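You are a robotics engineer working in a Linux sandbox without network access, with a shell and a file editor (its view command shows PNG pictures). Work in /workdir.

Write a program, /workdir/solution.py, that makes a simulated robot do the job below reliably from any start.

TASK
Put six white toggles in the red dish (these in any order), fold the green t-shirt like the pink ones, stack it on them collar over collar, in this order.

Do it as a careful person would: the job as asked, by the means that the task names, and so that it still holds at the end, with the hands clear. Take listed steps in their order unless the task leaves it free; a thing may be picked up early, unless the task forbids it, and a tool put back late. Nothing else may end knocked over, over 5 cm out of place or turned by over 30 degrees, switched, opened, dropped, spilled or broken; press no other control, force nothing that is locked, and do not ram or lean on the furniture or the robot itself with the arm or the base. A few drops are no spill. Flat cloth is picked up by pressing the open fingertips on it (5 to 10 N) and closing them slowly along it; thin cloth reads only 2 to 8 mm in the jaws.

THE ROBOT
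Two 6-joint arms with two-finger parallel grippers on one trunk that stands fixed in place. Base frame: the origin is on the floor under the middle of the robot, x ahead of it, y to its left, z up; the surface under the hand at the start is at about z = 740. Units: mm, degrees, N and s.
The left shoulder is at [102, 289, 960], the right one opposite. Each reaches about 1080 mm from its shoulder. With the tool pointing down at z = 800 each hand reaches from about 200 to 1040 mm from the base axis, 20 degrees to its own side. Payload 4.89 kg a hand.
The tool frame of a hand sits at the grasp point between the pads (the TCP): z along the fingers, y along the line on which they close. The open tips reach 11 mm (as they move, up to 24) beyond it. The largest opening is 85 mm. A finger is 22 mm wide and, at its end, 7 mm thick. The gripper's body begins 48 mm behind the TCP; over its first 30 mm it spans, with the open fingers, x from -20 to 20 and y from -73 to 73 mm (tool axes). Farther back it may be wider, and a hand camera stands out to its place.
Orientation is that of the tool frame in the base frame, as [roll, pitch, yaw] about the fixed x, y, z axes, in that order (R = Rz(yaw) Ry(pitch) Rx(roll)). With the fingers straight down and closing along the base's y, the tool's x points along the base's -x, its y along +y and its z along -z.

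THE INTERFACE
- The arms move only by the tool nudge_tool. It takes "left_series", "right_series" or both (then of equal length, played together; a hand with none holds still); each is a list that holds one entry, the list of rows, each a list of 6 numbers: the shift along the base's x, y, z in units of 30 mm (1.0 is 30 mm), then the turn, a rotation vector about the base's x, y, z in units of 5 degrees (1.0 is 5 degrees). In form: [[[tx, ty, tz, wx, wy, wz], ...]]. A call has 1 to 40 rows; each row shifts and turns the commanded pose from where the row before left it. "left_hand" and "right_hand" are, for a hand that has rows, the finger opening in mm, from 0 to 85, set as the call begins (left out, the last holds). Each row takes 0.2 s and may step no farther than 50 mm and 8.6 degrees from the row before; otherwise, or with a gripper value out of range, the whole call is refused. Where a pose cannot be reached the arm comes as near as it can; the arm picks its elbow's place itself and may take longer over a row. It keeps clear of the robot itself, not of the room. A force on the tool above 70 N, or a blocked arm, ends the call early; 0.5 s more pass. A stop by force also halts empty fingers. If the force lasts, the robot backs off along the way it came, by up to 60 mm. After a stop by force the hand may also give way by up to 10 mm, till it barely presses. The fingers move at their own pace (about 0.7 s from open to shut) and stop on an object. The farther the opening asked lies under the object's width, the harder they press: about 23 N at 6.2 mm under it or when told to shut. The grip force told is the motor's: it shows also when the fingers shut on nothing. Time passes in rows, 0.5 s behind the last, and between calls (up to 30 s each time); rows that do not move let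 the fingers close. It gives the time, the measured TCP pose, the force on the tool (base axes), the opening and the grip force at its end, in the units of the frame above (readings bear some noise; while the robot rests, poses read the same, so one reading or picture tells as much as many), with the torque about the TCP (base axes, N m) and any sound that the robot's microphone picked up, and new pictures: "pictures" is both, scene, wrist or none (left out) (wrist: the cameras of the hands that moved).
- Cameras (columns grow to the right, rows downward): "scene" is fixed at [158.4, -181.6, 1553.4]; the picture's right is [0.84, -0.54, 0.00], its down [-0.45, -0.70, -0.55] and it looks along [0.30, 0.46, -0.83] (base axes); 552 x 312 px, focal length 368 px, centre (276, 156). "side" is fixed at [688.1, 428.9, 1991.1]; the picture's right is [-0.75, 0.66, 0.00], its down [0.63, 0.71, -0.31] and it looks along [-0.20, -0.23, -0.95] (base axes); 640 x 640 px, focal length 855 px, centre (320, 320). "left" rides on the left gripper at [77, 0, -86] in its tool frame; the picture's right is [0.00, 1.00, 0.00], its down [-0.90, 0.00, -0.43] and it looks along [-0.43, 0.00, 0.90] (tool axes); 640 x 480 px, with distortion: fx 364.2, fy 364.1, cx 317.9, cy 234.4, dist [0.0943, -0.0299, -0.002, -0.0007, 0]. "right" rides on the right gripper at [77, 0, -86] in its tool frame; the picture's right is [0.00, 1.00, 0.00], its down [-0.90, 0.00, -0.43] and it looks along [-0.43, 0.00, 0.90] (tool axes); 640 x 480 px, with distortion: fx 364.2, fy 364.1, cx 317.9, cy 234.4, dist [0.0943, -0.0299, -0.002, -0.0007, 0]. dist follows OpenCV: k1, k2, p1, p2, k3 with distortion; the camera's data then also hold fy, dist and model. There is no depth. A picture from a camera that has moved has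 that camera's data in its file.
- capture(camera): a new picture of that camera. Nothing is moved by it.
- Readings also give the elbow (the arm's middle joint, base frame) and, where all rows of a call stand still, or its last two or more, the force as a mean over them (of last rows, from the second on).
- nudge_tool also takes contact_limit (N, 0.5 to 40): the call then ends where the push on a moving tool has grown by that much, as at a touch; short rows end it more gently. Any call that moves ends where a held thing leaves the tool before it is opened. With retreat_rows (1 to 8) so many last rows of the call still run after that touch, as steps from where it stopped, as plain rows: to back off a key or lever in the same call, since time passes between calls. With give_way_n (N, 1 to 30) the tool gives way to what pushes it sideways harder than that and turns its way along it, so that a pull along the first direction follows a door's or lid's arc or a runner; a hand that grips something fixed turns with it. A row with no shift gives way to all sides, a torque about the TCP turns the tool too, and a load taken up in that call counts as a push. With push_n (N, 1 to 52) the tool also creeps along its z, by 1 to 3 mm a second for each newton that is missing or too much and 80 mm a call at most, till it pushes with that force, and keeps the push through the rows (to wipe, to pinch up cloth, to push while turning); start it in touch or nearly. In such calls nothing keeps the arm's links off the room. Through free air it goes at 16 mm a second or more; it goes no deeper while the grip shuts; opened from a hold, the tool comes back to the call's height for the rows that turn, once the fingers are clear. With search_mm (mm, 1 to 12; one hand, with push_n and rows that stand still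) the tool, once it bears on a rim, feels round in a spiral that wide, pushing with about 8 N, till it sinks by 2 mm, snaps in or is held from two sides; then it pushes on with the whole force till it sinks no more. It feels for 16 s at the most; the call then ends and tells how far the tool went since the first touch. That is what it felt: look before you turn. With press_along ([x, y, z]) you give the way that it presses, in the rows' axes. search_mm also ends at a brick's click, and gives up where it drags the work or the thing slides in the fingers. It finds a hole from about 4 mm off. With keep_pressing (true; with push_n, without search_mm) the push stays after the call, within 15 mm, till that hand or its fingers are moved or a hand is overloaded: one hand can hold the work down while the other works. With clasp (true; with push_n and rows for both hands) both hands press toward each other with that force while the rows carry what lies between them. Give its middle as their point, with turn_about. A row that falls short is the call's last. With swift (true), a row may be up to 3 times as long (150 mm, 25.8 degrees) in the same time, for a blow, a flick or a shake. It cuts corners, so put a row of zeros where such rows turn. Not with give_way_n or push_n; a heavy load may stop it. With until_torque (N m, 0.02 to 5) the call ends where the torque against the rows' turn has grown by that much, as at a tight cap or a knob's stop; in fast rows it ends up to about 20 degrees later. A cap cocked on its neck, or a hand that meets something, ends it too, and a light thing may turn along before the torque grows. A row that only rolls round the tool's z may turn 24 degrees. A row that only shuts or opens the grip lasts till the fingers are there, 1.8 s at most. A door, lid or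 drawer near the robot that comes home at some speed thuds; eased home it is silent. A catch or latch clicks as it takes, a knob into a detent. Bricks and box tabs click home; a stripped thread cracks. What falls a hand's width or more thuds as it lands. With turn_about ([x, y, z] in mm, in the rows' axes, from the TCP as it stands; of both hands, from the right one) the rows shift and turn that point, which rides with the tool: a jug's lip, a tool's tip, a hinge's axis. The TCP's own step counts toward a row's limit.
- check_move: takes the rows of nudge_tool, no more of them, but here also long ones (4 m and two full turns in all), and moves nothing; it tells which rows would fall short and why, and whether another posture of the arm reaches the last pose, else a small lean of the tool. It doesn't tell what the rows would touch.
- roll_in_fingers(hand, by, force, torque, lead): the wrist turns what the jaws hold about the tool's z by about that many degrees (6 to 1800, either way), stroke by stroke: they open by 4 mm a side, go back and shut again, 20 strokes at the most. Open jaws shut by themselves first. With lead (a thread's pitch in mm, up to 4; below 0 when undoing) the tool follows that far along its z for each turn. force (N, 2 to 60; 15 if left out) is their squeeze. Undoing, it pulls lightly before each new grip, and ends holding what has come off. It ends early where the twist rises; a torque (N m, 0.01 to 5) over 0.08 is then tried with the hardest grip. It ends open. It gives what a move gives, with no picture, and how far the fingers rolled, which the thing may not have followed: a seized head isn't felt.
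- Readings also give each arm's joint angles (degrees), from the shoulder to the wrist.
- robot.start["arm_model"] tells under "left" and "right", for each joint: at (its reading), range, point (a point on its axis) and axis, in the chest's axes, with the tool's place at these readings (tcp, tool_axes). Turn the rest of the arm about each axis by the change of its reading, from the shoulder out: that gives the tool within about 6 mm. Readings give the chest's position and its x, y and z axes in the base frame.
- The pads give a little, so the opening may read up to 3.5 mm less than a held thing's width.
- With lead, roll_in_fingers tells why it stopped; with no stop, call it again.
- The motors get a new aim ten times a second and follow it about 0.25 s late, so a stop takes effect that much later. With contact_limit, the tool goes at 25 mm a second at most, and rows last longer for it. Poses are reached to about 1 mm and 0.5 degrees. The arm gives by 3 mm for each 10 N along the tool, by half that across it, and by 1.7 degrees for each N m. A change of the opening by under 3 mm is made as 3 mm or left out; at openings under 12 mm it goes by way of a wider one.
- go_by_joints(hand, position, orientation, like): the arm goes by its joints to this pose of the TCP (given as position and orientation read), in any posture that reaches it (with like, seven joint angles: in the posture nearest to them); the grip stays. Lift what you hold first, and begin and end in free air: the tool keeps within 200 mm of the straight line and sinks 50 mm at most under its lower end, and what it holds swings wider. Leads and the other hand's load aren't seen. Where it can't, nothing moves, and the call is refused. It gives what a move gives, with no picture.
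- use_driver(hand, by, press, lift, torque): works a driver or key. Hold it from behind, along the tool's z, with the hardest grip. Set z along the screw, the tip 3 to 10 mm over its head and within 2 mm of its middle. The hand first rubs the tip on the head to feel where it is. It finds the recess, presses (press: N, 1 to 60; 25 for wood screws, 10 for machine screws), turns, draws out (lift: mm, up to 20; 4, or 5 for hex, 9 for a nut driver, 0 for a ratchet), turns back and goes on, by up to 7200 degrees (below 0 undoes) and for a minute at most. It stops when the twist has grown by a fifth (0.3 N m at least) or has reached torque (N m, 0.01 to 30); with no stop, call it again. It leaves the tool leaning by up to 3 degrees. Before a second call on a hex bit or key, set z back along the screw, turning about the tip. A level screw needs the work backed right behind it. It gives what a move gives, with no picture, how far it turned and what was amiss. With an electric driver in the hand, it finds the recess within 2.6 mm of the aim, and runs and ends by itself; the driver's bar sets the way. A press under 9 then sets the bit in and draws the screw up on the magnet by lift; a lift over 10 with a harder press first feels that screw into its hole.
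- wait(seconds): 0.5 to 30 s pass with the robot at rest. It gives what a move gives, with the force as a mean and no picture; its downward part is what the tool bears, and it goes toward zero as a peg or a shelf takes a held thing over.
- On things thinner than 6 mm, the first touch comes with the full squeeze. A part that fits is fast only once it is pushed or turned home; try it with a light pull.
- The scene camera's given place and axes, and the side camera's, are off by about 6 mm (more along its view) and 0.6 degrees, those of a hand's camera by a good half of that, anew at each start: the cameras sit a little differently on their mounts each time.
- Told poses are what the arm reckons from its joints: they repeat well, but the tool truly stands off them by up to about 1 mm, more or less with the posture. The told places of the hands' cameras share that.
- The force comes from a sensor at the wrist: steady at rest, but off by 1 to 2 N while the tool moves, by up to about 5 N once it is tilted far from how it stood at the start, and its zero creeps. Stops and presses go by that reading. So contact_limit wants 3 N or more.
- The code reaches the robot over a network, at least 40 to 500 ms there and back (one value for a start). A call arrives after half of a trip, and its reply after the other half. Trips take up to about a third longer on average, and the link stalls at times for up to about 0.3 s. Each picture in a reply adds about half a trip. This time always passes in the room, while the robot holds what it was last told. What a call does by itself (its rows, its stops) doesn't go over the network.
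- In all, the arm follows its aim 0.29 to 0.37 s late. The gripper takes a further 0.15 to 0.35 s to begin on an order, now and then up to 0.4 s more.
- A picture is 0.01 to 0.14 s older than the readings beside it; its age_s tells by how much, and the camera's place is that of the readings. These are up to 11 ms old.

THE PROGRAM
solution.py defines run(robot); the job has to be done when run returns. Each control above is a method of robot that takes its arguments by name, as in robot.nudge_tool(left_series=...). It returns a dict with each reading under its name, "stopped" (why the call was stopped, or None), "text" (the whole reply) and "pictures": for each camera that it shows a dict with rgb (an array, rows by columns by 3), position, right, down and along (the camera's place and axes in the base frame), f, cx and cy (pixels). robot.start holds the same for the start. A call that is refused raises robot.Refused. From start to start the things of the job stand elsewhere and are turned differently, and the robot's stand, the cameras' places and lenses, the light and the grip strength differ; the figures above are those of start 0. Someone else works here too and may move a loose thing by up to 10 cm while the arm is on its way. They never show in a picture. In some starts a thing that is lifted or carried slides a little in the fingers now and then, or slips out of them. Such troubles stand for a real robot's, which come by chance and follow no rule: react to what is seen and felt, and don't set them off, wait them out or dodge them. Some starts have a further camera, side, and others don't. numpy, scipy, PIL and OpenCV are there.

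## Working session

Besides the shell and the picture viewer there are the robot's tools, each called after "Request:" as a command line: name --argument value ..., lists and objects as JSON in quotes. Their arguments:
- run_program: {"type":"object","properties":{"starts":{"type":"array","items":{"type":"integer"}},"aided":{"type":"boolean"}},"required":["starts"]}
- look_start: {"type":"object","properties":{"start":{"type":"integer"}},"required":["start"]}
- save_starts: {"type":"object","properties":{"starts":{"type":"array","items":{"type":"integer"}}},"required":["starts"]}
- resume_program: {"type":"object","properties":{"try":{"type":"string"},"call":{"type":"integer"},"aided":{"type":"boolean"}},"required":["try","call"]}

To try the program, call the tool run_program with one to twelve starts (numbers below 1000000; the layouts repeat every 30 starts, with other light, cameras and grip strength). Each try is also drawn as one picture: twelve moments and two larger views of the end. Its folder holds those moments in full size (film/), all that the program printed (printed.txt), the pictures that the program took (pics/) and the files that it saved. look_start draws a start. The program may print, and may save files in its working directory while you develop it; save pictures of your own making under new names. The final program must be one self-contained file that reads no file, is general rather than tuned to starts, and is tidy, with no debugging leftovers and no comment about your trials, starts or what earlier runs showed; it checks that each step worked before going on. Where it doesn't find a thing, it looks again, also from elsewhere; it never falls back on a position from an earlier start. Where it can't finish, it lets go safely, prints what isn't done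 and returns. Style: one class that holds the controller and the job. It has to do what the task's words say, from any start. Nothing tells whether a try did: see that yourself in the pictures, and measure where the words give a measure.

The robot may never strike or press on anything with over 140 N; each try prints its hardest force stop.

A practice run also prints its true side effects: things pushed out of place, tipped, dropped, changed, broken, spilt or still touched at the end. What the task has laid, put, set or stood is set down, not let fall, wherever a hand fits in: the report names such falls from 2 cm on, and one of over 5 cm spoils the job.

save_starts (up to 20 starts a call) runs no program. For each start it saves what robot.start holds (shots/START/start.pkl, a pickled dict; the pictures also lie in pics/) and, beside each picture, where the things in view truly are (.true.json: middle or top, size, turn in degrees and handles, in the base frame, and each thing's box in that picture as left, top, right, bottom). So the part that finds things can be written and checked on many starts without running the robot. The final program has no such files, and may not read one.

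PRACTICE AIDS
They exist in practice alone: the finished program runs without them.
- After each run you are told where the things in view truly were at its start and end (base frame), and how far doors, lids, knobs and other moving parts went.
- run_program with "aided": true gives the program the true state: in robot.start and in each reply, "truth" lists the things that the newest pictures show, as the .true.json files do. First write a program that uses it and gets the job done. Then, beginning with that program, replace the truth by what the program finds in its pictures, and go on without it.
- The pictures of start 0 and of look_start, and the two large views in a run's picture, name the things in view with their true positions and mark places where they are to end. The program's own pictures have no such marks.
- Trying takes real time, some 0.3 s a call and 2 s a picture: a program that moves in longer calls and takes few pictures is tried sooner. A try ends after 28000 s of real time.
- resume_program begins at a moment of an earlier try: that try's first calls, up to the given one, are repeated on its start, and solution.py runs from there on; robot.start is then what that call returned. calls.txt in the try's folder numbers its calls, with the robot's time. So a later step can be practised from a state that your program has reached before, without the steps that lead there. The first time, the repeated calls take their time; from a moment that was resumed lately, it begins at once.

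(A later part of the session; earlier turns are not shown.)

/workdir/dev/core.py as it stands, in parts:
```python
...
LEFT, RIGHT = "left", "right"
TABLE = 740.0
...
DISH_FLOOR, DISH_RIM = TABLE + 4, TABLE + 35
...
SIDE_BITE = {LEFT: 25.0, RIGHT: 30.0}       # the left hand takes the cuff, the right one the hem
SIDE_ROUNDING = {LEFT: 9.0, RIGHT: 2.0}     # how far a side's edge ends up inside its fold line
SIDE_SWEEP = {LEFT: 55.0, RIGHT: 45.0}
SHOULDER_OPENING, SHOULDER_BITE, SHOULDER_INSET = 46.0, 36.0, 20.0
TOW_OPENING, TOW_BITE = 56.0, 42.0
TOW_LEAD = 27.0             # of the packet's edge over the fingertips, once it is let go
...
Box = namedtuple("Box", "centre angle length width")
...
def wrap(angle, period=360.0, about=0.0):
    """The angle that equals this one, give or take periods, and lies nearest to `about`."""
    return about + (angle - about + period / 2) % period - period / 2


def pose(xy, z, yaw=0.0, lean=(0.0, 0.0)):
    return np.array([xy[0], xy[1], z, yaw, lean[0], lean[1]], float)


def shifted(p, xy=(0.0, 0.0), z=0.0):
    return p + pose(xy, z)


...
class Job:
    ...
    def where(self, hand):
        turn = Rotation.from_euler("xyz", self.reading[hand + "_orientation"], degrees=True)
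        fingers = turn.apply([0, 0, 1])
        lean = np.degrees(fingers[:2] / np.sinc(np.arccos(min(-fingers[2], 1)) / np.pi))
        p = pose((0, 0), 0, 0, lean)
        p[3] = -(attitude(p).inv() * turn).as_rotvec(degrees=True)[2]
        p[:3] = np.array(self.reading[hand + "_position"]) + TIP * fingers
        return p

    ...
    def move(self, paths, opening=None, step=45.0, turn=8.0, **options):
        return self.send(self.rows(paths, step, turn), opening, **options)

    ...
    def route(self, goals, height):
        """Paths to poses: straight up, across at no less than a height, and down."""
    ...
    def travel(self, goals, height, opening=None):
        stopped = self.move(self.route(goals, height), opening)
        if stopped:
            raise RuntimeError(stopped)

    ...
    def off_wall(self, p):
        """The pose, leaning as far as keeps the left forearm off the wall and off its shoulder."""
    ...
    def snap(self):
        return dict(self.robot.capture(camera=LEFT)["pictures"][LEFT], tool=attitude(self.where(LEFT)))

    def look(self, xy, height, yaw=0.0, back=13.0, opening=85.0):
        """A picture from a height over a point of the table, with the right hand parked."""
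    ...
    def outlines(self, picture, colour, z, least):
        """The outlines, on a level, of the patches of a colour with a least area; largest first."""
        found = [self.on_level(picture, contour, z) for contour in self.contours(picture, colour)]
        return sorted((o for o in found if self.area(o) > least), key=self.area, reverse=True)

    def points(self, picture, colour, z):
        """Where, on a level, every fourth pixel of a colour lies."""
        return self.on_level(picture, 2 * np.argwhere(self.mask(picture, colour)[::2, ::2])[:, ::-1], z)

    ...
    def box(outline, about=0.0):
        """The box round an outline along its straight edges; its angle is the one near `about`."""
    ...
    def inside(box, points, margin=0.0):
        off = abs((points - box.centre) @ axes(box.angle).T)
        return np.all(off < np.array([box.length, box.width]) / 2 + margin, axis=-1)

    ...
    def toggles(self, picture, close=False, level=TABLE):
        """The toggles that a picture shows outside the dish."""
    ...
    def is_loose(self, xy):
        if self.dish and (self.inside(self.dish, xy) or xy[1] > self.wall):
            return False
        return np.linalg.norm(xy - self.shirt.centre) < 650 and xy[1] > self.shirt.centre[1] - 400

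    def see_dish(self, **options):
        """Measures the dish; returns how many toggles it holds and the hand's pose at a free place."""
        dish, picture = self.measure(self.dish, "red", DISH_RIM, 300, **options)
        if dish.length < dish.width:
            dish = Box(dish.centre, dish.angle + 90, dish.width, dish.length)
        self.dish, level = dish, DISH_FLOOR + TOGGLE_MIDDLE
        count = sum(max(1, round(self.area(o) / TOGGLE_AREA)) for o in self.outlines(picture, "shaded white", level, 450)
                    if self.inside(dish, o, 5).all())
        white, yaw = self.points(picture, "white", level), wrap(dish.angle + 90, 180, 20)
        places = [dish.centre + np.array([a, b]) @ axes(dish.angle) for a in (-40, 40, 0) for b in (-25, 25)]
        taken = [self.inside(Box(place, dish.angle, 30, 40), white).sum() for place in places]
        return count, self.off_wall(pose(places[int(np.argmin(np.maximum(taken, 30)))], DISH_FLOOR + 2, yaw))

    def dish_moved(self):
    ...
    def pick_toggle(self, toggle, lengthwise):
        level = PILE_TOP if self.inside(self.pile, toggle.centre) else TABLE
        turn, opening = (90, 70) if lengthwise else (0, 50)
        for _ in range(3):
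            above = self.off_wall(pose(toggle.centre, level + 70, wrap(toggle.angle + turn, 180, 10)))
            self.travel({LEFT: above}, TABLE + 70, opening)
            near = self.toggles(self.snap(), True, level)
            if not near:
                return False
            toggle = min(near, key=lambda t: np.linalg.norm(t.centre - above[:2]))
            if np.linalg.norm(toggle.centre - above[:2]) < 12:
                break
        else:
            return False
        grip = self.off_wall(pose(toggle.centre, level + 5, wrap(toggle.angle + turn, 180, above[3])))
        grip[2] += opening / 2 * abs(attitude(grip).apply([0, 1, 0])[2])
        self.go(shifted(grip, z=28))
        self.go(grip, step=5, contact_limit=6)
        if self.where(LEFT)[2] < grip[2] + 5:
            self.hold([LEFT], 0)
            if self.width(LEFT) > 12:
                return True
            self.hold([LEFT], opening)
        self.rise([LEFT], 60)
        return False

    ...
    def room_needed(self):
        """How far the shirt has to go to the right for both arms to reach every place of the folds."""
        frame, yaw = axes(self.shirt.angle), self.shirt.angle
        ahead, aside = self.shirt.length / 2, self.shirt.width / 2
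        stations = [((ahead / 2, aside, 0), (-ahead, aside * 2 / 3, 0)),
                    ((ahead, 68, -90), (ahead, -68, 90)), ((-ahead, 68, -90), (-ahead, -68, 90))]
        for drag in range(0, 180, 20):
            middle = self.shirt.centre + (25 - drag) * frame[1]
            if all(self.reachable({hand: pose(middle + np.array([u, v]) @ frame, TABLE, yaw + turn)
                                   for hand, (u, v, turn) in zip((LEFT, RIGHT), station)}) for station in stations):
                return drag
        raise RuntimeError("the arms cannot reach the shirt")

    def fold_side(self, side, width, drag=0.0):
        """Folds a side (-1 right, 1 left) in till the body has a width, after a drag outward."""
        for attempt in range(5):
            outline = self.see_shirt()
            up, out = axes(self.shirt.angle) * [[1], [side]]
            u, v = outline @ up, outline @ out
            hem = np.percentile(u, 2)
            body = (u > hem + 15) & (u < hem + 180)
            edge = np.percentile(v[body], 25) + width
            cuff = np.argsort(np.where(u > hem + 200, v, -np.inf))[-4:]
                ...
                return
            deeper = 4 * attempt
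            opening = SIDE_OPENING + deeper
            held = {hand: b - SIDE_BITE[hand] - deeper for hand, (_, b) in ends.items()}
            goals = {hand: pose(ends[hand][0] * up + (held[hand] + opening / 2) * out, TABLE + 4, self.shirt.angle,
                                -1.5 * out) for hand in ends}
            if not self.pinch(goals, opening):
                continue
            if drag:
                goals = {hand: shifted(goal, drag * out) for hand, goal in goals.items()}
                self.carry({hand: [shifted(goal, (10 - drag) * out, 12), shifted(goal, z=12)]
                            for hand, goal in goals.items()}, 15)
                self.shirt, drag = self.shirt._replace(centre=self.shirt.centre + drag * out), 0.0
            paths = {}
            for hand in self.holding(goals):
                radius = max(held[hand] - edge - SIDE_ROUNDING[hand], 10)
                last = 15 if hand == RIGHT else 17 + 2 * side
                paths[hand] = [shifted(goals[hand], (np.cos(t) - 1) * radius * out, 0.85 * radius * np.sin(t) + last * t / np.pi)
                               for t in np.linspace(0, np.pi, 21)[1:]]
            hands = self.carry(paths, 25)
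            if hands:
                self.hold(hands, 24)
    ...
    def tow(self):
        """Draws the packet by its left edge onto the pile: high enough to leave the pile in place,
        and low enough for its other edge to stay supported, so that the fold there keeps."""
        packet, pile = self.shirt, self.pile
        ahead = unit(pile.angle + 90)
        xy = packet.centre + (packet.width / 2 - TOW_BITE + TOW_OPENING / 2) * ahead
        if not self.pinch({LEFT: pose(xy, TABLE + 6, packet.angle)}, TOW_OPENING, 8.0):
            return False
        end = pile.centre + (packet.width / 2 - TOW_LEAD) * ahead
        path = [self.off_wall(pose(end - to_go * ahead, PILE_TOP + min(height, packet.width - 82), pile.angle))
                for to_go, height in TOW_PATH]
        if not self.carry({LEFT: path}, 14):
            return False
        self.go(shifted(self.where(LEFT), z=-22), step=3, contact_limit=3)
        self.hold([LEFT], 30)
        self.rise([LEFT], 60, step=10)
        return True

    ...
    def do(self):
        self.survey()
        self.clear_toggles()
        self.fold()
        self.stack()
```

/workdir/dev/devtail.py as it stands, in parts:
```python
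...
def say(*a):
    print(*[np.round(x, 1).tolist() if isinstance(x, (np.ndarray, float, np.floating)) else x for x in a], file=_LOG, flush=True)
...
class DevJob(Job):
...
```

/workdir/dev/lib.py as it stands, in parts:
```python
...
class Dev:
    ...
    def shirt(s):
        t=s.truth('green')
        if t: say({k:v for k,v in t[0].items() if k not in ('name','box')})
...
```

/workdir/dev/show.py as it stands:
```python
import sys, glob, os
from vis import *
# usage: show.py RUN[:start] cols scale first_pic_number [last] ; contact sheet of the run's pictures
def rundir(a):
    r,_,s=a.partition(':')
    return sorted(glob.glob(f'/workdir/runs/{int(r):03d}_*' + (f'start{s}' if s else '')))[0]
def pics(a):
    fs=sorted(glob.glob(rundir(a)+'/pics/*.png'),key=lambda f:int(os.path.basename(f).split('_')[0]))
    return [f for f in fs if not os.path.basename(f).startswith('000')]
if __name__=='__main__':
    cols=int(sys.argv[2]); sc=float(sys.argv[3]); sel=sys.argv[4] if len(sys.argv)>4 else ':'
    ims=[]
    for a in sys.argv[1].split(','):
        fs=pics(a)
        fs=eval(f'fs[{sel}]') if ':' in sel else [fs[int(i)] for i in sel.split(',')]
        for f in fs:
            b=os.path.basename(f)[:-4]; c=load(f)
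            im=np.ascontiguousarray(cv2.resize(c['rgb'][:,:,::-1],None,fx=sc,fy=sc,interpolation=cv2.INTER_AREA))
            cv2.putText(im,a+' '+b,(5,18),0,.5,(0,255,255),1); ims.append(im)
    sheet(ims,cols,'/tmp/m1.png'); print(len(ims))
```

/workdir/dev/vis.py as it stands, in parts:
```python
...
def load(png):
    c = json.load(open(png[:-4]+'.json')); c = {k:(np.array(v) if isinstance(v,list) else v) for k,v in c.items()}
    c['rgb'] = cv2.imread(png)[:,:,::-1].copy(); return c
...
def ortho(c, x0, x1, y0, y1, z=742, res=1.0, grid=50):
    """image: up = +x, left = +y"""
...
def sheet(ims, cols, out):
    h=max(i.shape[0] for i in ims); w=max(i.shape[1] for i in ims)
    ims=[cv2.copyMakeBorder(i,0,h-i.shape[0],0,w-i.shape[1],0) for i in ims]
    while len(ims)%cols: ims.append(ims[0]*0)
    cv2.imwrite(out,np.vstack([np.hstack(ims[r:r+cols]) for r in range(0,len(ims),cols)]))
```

View /tmp/m2.png

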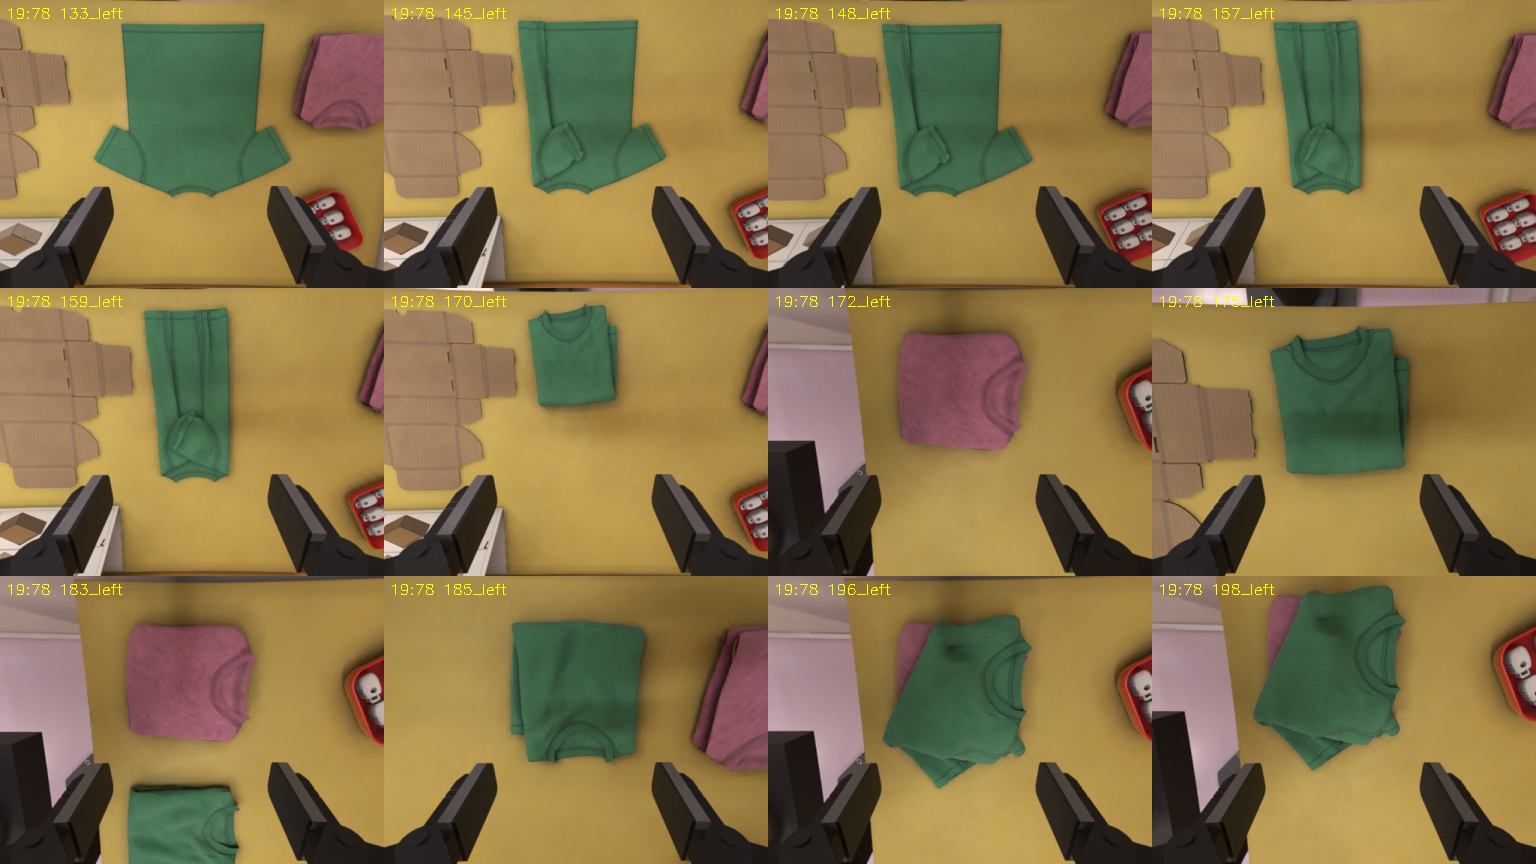

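View /tmp/m1.png

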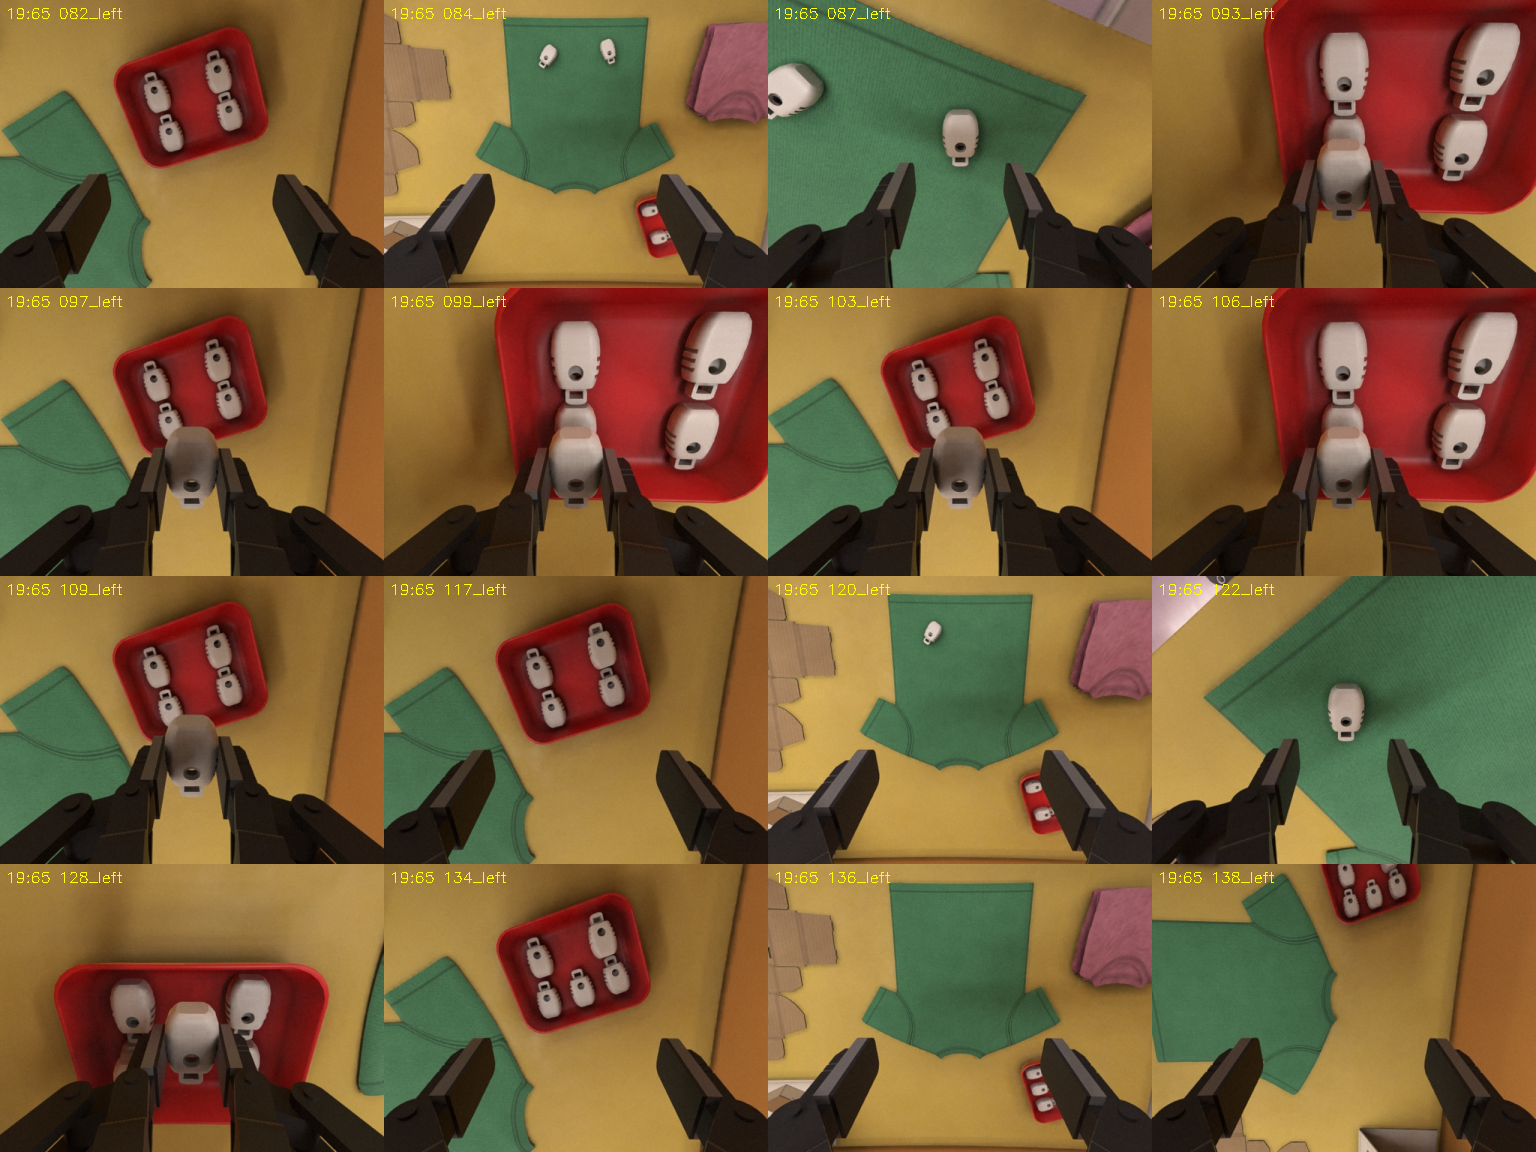

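```bash
cd /workdir/dev && cat > pk.py <<'E'
import sys,re
from vis import *
from show import *
from core import *
# ortho views of strip / packet / turned packet / end
J=Job.__new__(Job); J.dish=None
ims=[]
for r in sys.argv[1].split(','):
    J.camera_fix=np.zeros(6)
    fs=[f for f in pics(r) if 'left' in f]
    sel=[]
    for f in fs[-12:]:
        c=load(f); o=J.outlines(c,'green',748,15000)
        if not o: continue
        b=J.box(o[0]); sel.append((c,b,c['position'][2]))
    strip=[s for s in sel if s[1].length>300 and s[1].width<230][-1:]
    near=[s for s in sel if abs(s[2]-1070)<12]
    for (c,b,_),z in [(s,746) for s in strip]+[(s,752) for s in near[:1]+near[-1:]]+[(sel[-1],790)]:
        o=J.outlines(c,'green',z,15000); b=J.box(o[0]); x,y=b.centre
        im=ortho(c,x-210,x+210,y-150,y+150,z,1.0); cv2.putText(im,r,(5,410),0,.5,(255,255,0)); ims.append(im)
sheet(ims,int(sys.argv[2]) if len(sys.argv)>2 else 4,'/tmp/m1.png')
E
python pk.py 19:60,19:74,19:76,19:78 8; cd ../runs; for s in 60 74 76 78; do grep -E "push_n': 8|TOUCH" 019_start$s/log.txt | tail -4; done; tail -22 019_start78/calls.txt | cut -c1-150; grep -B3 -A25 "^SHIRT" 019_start73/log.txt | head -5
```

```text
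  287.4 3 None {'push_n': 8.0} l [383.0, 249.5, 743.5, 7.8, 0.0, -0.1] F 5.3 w 56.8 0.3 
  289.8 3 0 {'push_n': 8.0} l [384.2, 249.3, 747.7, 8.0, 0.4, 0.1] F 8.4 w 5.9 39.0 
  298.0 8 None {'contact_limit': 3} l [343.7, 508.1, 792.9, 8.0, -0.3, 8.6] F 2.8 w 5.6 38.8 TOUCH
  298.2 3 None {'push_n': 8.0} l [523.1, 242.1, 741.9, 5.5, 0.2, -0.3] F 5.9 w 57.2 1.3 
  301.4 3 0 {'push_n': 8.0} l [523.3, 241.6, 747.8, 5.3, 0.2, 0.0] F 8.2 w 7.2 21.4 
  309.5 8 None {'contact_limit': 3} l [497.4, 504.4, 793.3, 5.9, -0.5, 20.0] F 2.0 w 6.8 20.6 TOUCH
  322.0 3 None {'push_n': 8.0} l [530.3, 248.4, 744.0, -2.7, -0.1, -0.5] F 4.0 w 56.4 0.3 
  323.6 3 None {'push_n': 8.0} l [530.4, 248.1, 743.1, -2.8, -0.1, -0.6] F 6.2 w 56.9 1.2 
  326.0 3 0 {'push_n': 8.0} l [531.1, 248.2, 747.1, -2.8, 0.3, -0.3] F 7.9 w 6.5 20.7 
  334.6 8 None {'contact_limit': 3} l [542.8, 507.9, 793.3, -3.2, -0.3, 22.3] F 2.3 w 6.0 20.5 TOUCH
  130.6 9 None {'contact_limit': 4} l [758.0, 608.3, 751.1, -61.5, -0.0, -0.1] F -1.3 w 28.9 26.3 TOUCH
  279.3 3 None {'push_n': 8.0} l [407.1, 439.5, 744.5, -1.6, -0.0, -0.1] F 5.6 w 56.8 1.6 
  281.6 3 0 {'push_n': 8.0} l [408.1, 439.7, 748.6, -1.7, 0.4, 0.2] F 7.9 w 5.2 17.3 
  290.2 8 None {'contact_limit': 3} l [416.3, 701.5, 786.0, -2.6, -0.4, -0.1] F 1.5 w 4.8 17.0 TOUCH
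144 250.2 s nudge_tool
145 250.5 s capture
146 255.0 s nudge_tool
147 256.3 s nudge_tool
148 257.6 s nudge_tool
149 264.0 s nudge_tool
150 265.1 s nudge_tool
151 271.3 s nudge_tool
152 271.4 s capture
153 275.0 s nudge_tool
154 275.1 s capture
155 278.0 s nudge_tool
156 279.3 s nudge_tool
157 281.6 s nudge_tool
158 288.4 s nudge_tool
159 290.2 s nudge_tool
160 291.5 s nudge_tool
161 293.5 s nudge_tool
162 297.1 s nudge_tool
163 297.3 s capture
164 299.3 s nudge_tool
165 299.5 s capture
  234.7 14 85.0  l [428.7, 262.5, 1135.9, 0.4, -12.8, 0.2] F -0.4 w 84.8 0.0 
TOG []
  237.3 6 85.0  l [427.6, 261.8, 1135.1, -0.2, -13.4, 0.0] F -0.2 w 84.8 0.0 
SHIRT [[435.6, 259.6], 0.2, 391.1, 452.0] area 127027
TRUE {'centre': [445.0, 260.0, 742.0], 'corners': [[546.0, 30.0, 743.0], [546.0, 490.0, 743.0], [240.0, 411.0, 743.0], [240.0, 109.0, 742.0]], 'top_z': 747.0, 'own_corners': [[240.0, 109.0, 742.0], [240.0, 411.0, 743.0], [546.0, 490.0, 743.0], [546.0, 30.0, 743.0]], 'lies_open': 1.0, 'neck': [625.0, 260.0, 742.0]}
```

View /tmp/m1.png

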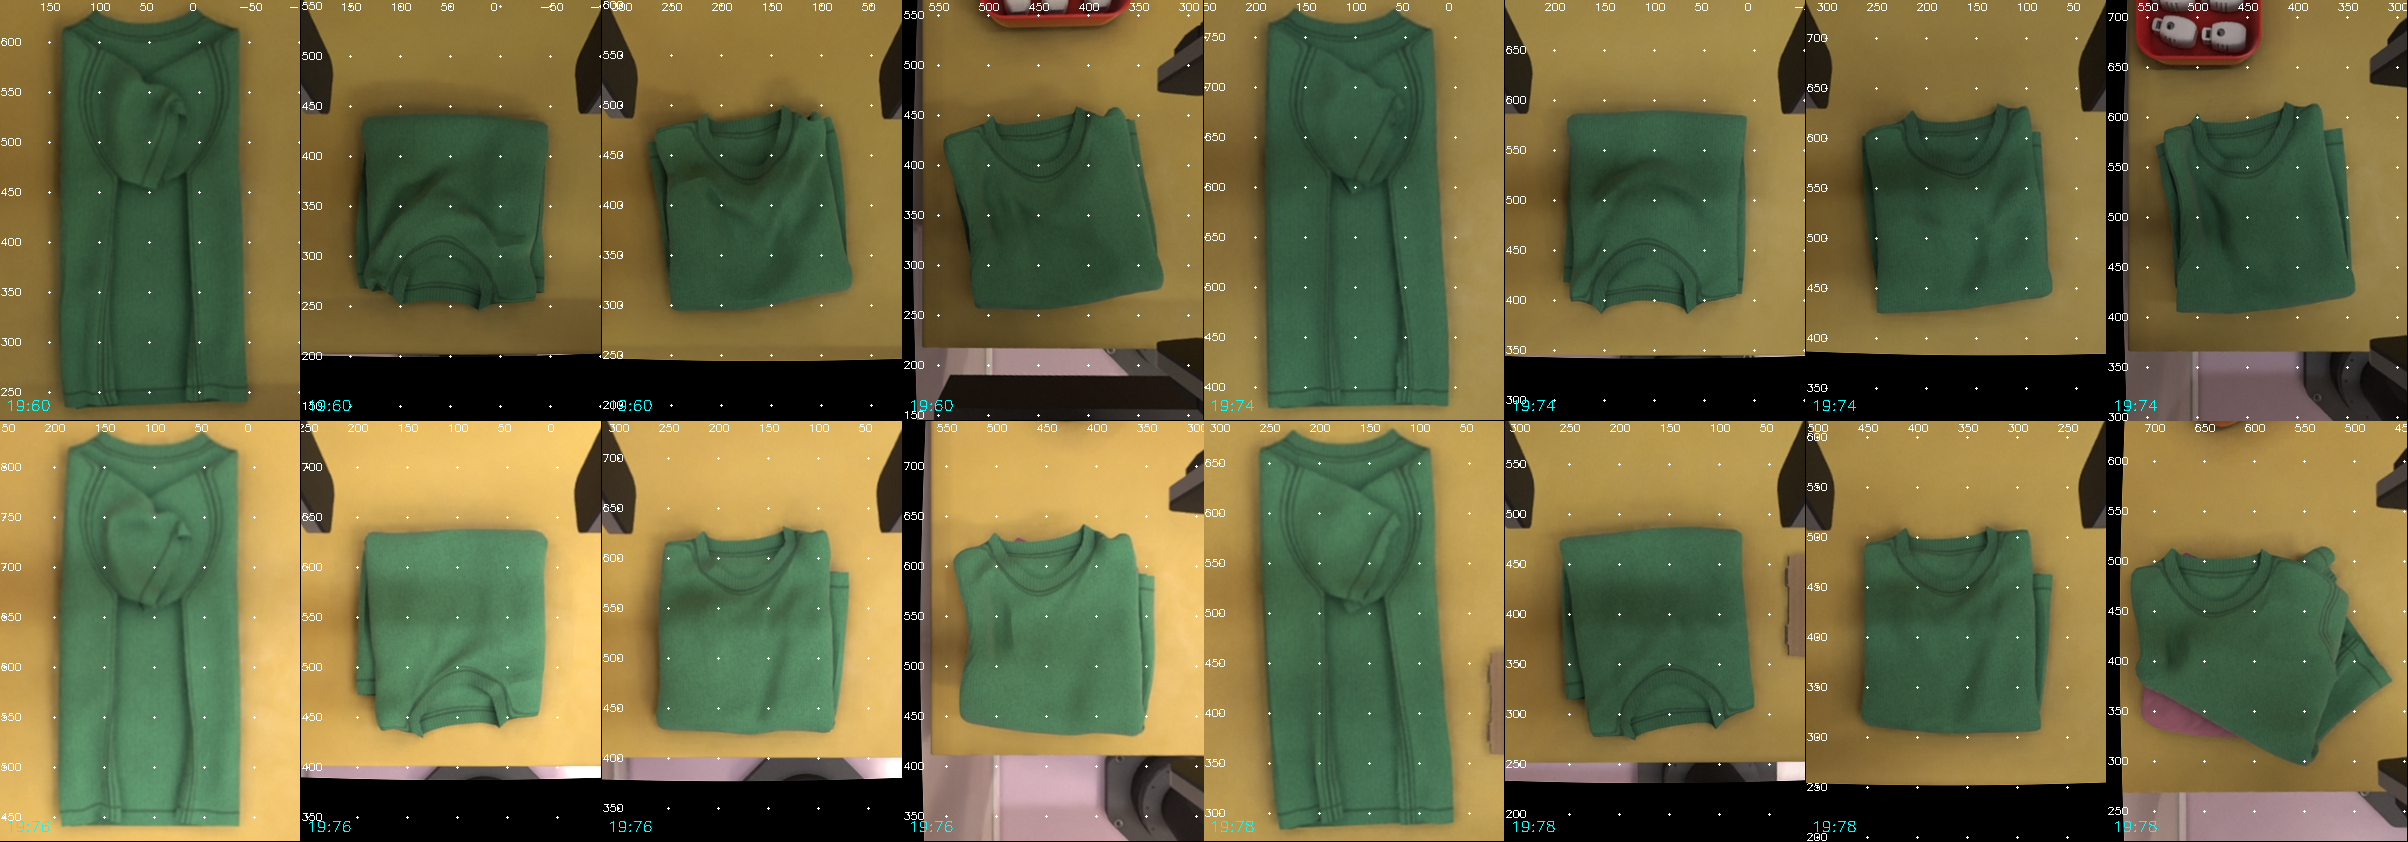

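```bash
cd /workdir/dev && cat > t3.py <<'E'
import re
def run(robot):
    j = DevJob(robot); j.wall=None
    j.look((385,260),520)
    def chk(goals):
        rows = j.rows(j.route(goals, TABLE + 90), 300, 45)
        t=robot.check_move(**{hand + "_series": [r] for hand, r in rows.items()})["text"]
        return ('n=%d '%len(rows[LEFT])+t[:330].replace('\n',' ')) if 'short' in t else 'ok'
    for x0,y0 in ((435,260),(435,200),(435,140),(435,80),(485,260),(485,200),(535,210),(585,260)):
        ahead,aside=196,226
        st = [((ahead / 2, aside, 0), (-ahead, aside * 2 / 3, 0)),((ahead, 68, -90), (ahead, -68, 90)), ((-ahead, 68, -90), (-ahead, -68, 90)),((-ahead+50, 68, -90), (-ahead+50, -68, 90))]
        for i,s in enumerate(st):
            say('CHK',x0,y0,i,chk({h: pose((x0+u,y0+25+v),TABLE,t) for h,(u,v,t) in zip((LEFT,RIGHT),s)}))
E
cat core.py devtail.py t3.py > ../solution.py
```

```text
(no output)
```

Request:
run_program --starts '[73]' --aided true

```text
start 73: the program ran to its end; ended at 14 s after 34 calls; force stops 0; side effects: none; picture: runs/020_start73/film.png
truly, at the start (base frame, mm): white toggle middle [315.0, 200.0, 752.0], turned -125.0 degrees; red dish middle [683.0, 597.0, 757.0], turned 18.0 degrees; white toggle middle [445.0, 190.0, 752.0], turned -50.0 degrees; white toggle middle [515.0, 258.0, 752.0], turned 175.0 degrees; white toggle middle [449.0, 336.0, 752.0], turned -97.0 degrees; white toggle middle [307.0, 322.0, 752.0], turned -69.0 degrees; white toggle middle [389.0, 259.0, 752.0], turned -15.0 degrees; green t-shirt middle [445.0, 260.0, 742.0], its own corners (two of the hem, then the upper outer ends) [[240.0, 109.0, 742.0], [240.0, 411.0, 743.0], [546.0, 490.0, 743.0], [546.0, 30.0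, 743.0]], the middle of its top edge [625.0, 260.0, 742.0], 100% lying open; folded pink t-shirt middle [347.0, 593.0, 770.0], turned -86.0 degrees; folded pink t-shirt middle [343.0, 586.0, 750.0], turned -89.0 degrees; brown mailer left inner wall middle [355.0, -51.0, 741.0], turned to 0.0 degrees (shut 90.0, open 0.0); brown mailer left wall top middle [355.0, -85.0, 741.0], turned to 0.0 degrees (shut 90.0, open 0.0); brown mailer left back ear middle [442.0, -130.0, 741.0], turned to 0.0 degrees (shut 90.0, open 0.0); brown mailer left lid wing middle [530.0, -140.0, 741.0], turned to 0.0 degrees (shut 90.0, open 0.0); brown mailer left outer wall middle [355.0, -120.0, 741.0], turned to -0.0 degrees (shut 90.0, open 0.0); brown mailer left front ear middle [268.0, -130.0, 741.0], turned to -0.0 degrees (shut 90.0, open 0.0)
truly, at the end (base frame, mm): white toggle middle [315.0, 200.0, 752.0], turned -125.0 degrees; red dish middle [683.0, 597.0, 757.0], turned 18.0 degrees; white toggle middle [445.0, 190.0, 752.0], turned -50.0 degrees; white toggle middle [515.0, 258.0, 752.0], turned 175.0 degrees; white toggle middle [449.0, 336.0, 752.0], turned -97.0 degrees; white toggle middle [307.0, 322.0, 752.0], turned -69.0 degrees; white toggle middle [389.0, 259.0, 752.0], turned -15.0 degrees; green t-shirt middle [445.0, 260.0, 742.0], its own corners (two of the hem, then the upper outer ends) [[240.0, 109.0, 742.0], [240.0, 411.0, 743.0], [546.0, 490.0, 743.0], [546.0, 30.0, 743.0]], the middle of its top edge [625.0, 260.0, 742.0], 100% lying open; brown mailer right back ear middle [442.0, -350.0, 741.0], turned to 0.0 degrees (shut 90.0, open 0.0); brown mailer right outer wall middle [355.0, -360.0, 741.0], turned to -0.0 degrees (shut 90.0, open 0.0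); brown mailer right wall top middle [355.0, -395.0, 741.0], turned to 0.0 degrees (shut 90.0, open 0.0); brown mailer back wall middle [443.0, -240.0, 741.0], turned to -0.0 degrees (shut 90.0, open 0.0); brown mailer right lid wing middle [530.0, -340.0, 741.0], turned to 0.0 degrees (shut 90.0, open 0.0); brown mailer middle [355.0, -240.0, 741.0], turned -90.0 degrees; brown mailer right inner wall middle [355.0, -429.0, 741.0], turned to 0.0 degrees (shut 90.0, open 0.0); brown mailer lid middle [529.0, -240.0, 741.0], turned to -0.0 degrees (shut 90.0, open 0.0)
truly, parts that move: brown mailer left inner wall turns from 90 (shut) to 0 (open) degrees: 0 at the start, 0 to 0 on the way, 0 at the end; brown mailer left wall top turns from 90 (shut) to 0 (open) degrees: 0 at the start, 0 to 0 on the way, 0 at the end; brown mailer left back ear turns from 90 (shut) to 0 (open) degrees: 0 at the start, 0 to 0 on the way, 0 at the end; brown mailer left lid wing turns from 90 (shut) to 0 (open) degrees: 0 at the start, 0 to 0 on the way, 0 at the end; brown mailer left outer wall turns from 90 (shut) to 0 (open) degrees: -0 at the start, -0 to -0 on the way, -0 at the end; brown mailer left front ear turns from 90 (shut) to 0 (open) degrees: -0 at the start, -0 to -0 on the way, -0 at the end; brown mailer right back ear turns from 90 (shut) to 0 (open) degrees: 0 at the start, 0 to 0 on the way, 0 at the end; brown mailer right outer wall turns from 90 (shut) to 0 (open) degrees: -0 at the start, -0 to -0 on the way, -0 at the end
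```

```bash
cd /workdir/runs && grep CHK 020*/log.txt | cut -c1-300
```

```text
CHK 435 260 0 n=6 left hand would fall short: row 5 (row 5: the arm would meet the other arm; short by 102.0 mm and 4.0 degrees; another posture of the arm reaches the last pose) right hand would fall short: row 5 (row 5: the arm would meet the other arm; short by 195.0 mm and 0.0 degrees; no clear 
CHK 435 260 1 ok
CHK 435 260 2 n=6 left hand would fall short: row 6 (row 6: the arm would meet the robot's body; short by 73.0 mm and 8.0 degrees; another posture of the arm reaches the last pose)
CHK 435 260 3 n=6 left hand would fall short: row 6 (row 6: the arm would meet the robot's body; short by 62.0 mm and 1.0 degrees; another posture of the arm reaches the last pose)
CHK 435 200 0 n=6 left hand would fall short: row 5 (row 5: the arm would meet the other arm; short by 70.0 mm and 3.0 degrees; another posture of the arm reaches the last pose) right hand would fall short: row 5 (row 5: the arm would meet the other arm; short by 140.0 mm and 0.0 degrees; another po
CHK 435 200 1 ok
CHK 435 200 2 n=6 left hand would fall short: row 6 (row 6: the arm would meet the robot's body; short by 66.0 mm and 4.0 degrees; another posture of the arm reaches the last pose)
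CHK 435 200 3 n=6 left hand would fall short: row 6 (row 6: the arm would meet the robot's body; short by 38.0 mm and 0.0 degrees; no clear posture reaches the last pose from here; it does with the tool turned by [0.0, 15.0, 0.0] degrees about the base axes)
CHK 435 140 0 n=6 left hand would fall short: row 5 (row 5: the arm would meet the other arm; short by 42.0 mm and 2.0 degrees; another posture of the arm reaches the last pose) right hand would fall short: row 5 (row 5: the arm would meet the other arm; short by 82.0 mm and 0.0 degrees; another pos
CHK 435 140 1 ok
CHK 435 140 2 n=6 left hand would fall short: row 6 (row 6: the arm would meet the robot's body; short by 44.0 mm and 0.0 degrees; no clear posture reaches the last pose from here; it does with the tool turned by [0.0, 15.0, 0.0] degrees about the base axes)
CHK 435 140 3 ok
CHK 435 80 0 n=6 left hand would fall short: row 5, 6 (row 5: the arm would meet the other arm; short by 5.0 mm and 0.0 degrees; another posture of the arm reaches the last pose) right hand would fall short: row 5, 6 (row 5: the arm would meet the other arm; short by 24.0 mm and 0.0 degrees; another
CHK 435 80 1 ok
CHK 435 80 2 ok
CHK 435 80 3 ok
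CHK 485 260 0 n=6 left hand would fall short: row 5, 6 (row 5: the arm would meet the other arm; short by 10.0 mm and 0.0 degrees; another posture of the arm reaches the last pose) right hand would fall short: row 5, 6 (row 5: the arm would meet the other arm; short by 27.0 mm and 0.0 degrees; anoth
CHK 485 260 1 ok
CHK 485 260 2 n=6 left hand would fall short: row 6 (row 6: the arm would meet the robot's body; short by 62.0 mm and 1.0 degrees; another posture of the arm reaches the last pose)
CHK 485 260 3 ok
CHK 485 200 0 n=6 left hand would fall short: row 6 (row 6: the arm would meet the other arm; short by 24.0 mm and 0.0 degrees; another posture of the arm reaches the last pose) right hand would fall short: row 6 (row 6: the arm would meet the other arm; short by 27.0 mm and 0.0 degrees; another pos
CHK 485 200 1 ok
CHK 485 200 2 n=6 left hand would fall short: row 6 (row 6: the arm would meet the robot's body; short by 38.0 mm and 0.0 degrees; no clear posture reaches the last pose from here; it does with the tool turned by [0.0, 15.0, 0.0] degrees about the base axes)
CHK 485 200 3 ok
CHK 535 210 0 ok
CHK 535 210 1 ok
CHK 535 210 2 ok
CHK 535 210 3 ok
CHK 585 260 0 ok
CHK 585 260 1 n=6 right hand would fall short: row 5, 6 (row 5: joint 3 at its end (1 is at the shoulder); short by 51.0 mm and 7.0 degrees; no clear posture reaches the last pose from here; it does with the tool turned by [21.0, -21.0, 0.0] degrees about the base axes)
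CHK 585 260 2 ok
CHK 585 260 3 ok
```

```bash
cd /workdir/dev && python - <<'E'
s=open('core.py').read()
def rep(a,b,n=1):
    global s
    assert s.count(a)==n,(a,s.count(a))
    s=s.replace(a,b)
rep('SIDE_ROUNDING = {LEFT: 9.0, RIGHT: 2.0} ','SIDE_ROUNDING = {LEFT: 12.0, RIGHT: -2.0}')
rep('''        white, yaw = self.points(picture, "white", level), wrap(dish.angle + 90, 180, 20)
''','''        red, yaw = self.points(picture, "red", level), wrap(dish.angle + 90, 180, 20)
''')
rep('''        taken = [self.inside(Box(place, dish.angle, 30, 40), white).sum() for place in places]
        return count, self.off_wall(pose(places[int(np.argmin(np.maximum(taken, 30)))], DISH_FLOOR + 2, yaw))
''','''        bare = np.array([self.inside(Box(place, dish.angle, 30, 40), red).sum() for place in places])
        return count, self.off_wall(pose(places[np.argmax(bare >= 0.8 * bare.max())], DISH_FLOOR + 2, yaw))
''')
rep("xy[1] > self.shirt.centre[1] - 400","xy[1] > self.shirt.centre[1] - 320")
rep('''            self.travel({LEFT: above}, TABLE + 70, opening)
            near = self.toggles(self.snap(), True, level)
            if not near:
''','''            stopped = self.move(self.route({LEFT: above}, TABLE + 70), opening)
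            near = self.toggles(self.snap(), True, level)
            if stopped or not near:
''')
rep('''        """How far the shirt has to go to the right for both arms to reach every place of the folds."""''',
'''        """The least drag of the shirt, right and ahead, that brings all its folds into both arms' reach."""''')
rep('''        for drag in range(0, 180, 20):
            middle = self.shirt.centre + (25 - drag) * frame[1]
''','''        for drag in (np.array([slant, -1]) @ frame * way for way in range(0, 220, 20) for slant in (0.4, 0)):
            middle = self.shirt.centre + drag + 25 * frame[1]
''')
rep('''def fold_side(self, side, width, drag=0.0):
        """Folds a side (-1 right, 1 left) in till the body has a width, after a drag outward."""''',
'''def fold_side(self, side, width, drag=(0.0, 0.0)):
        """Folds a side (-1 right, 1 left) in till the body has a width, after a drag by that side."""''')
rep('''            if drag:
                goals = {hand: shifted(goal, drag * out) for hand, goal in goals.items()}
                self.carry({hand: [shifted(goal, (10 - drag) * out, 12), shifted(goal, z=12)]
                            for hand, goal in goals.items()}, 15)
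                self.shirt, drag = self.shirt._replace(centre=self.shirt.centre + drag * out), 0.0
''','''            if np.any(drag):
                self.carry({hand: [shifted(goal, 10 * out, 12), shifted(goal, drag, 12)] for hand, goal in goals.items()}, 15)
                goals = {hand: shifted(goal, drag) for hand, goal in goals.items()}
                self.shirt, drag = self.shirt._replace(centre=self.shirt.centre + drag), (0.0, 0.0)
''')
rep('''pose(xy, TABLE + 6, packet.angle)}, TOW_OPENING''','''pose(xy, TABLE + 6, packet.angle, -TOW_LEAN * ahead)}, TOW_OPENING''')
rep('TOW_OPENING, TOW_BITE = 56.0, 42.0','TOW_OPENING, TOW_BITE, TOW_LEAN = 56.0, 42.0, 7.0')
open('core.py','w').write(s)
E
cat > t1.py <<'E'
START = int(os.getcwd().split('start')[-1])
class Watch(DevJob):
    def peek(self, tag, cams=(LEFT,)):
        for c in cams:
            rep = self.robot.capture(camera=c)
        for t in rep.get('truth') or []:
            if 'green' in str(t.get('name', t)): say('PEEK', tag, [c[:2] for c in t['own_corners'][:2]], t['neck'], t['top_z'])
    def carry(self, paths, step):
        if len(paths) == 2 and abs(paths[LEFT][0][3]) > 45:
            self.peek('pinched')
            for a, b in ((0, 13), (13, 17), (17, 21), (21, 26)):
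                r = super().carry({h: p[a:b] for h, p in paths.items()}, step); self.peek(b, (RIGHT, LEFT) if b in (17, 21) else (LEFT,))
            return r
        return super().carry(paths, step)
def run(robot):
    j = Watch(robot)
    try: j.do()
    except Exception as e: say('TROUBLE', traceback.format_exc()); print(e)
E
cat core.py devtail.py t1.py > ../solution.py; python -c "import ast;ast.parse(open('/workdir/solution.py').read())"
```

```text
(no output)
```

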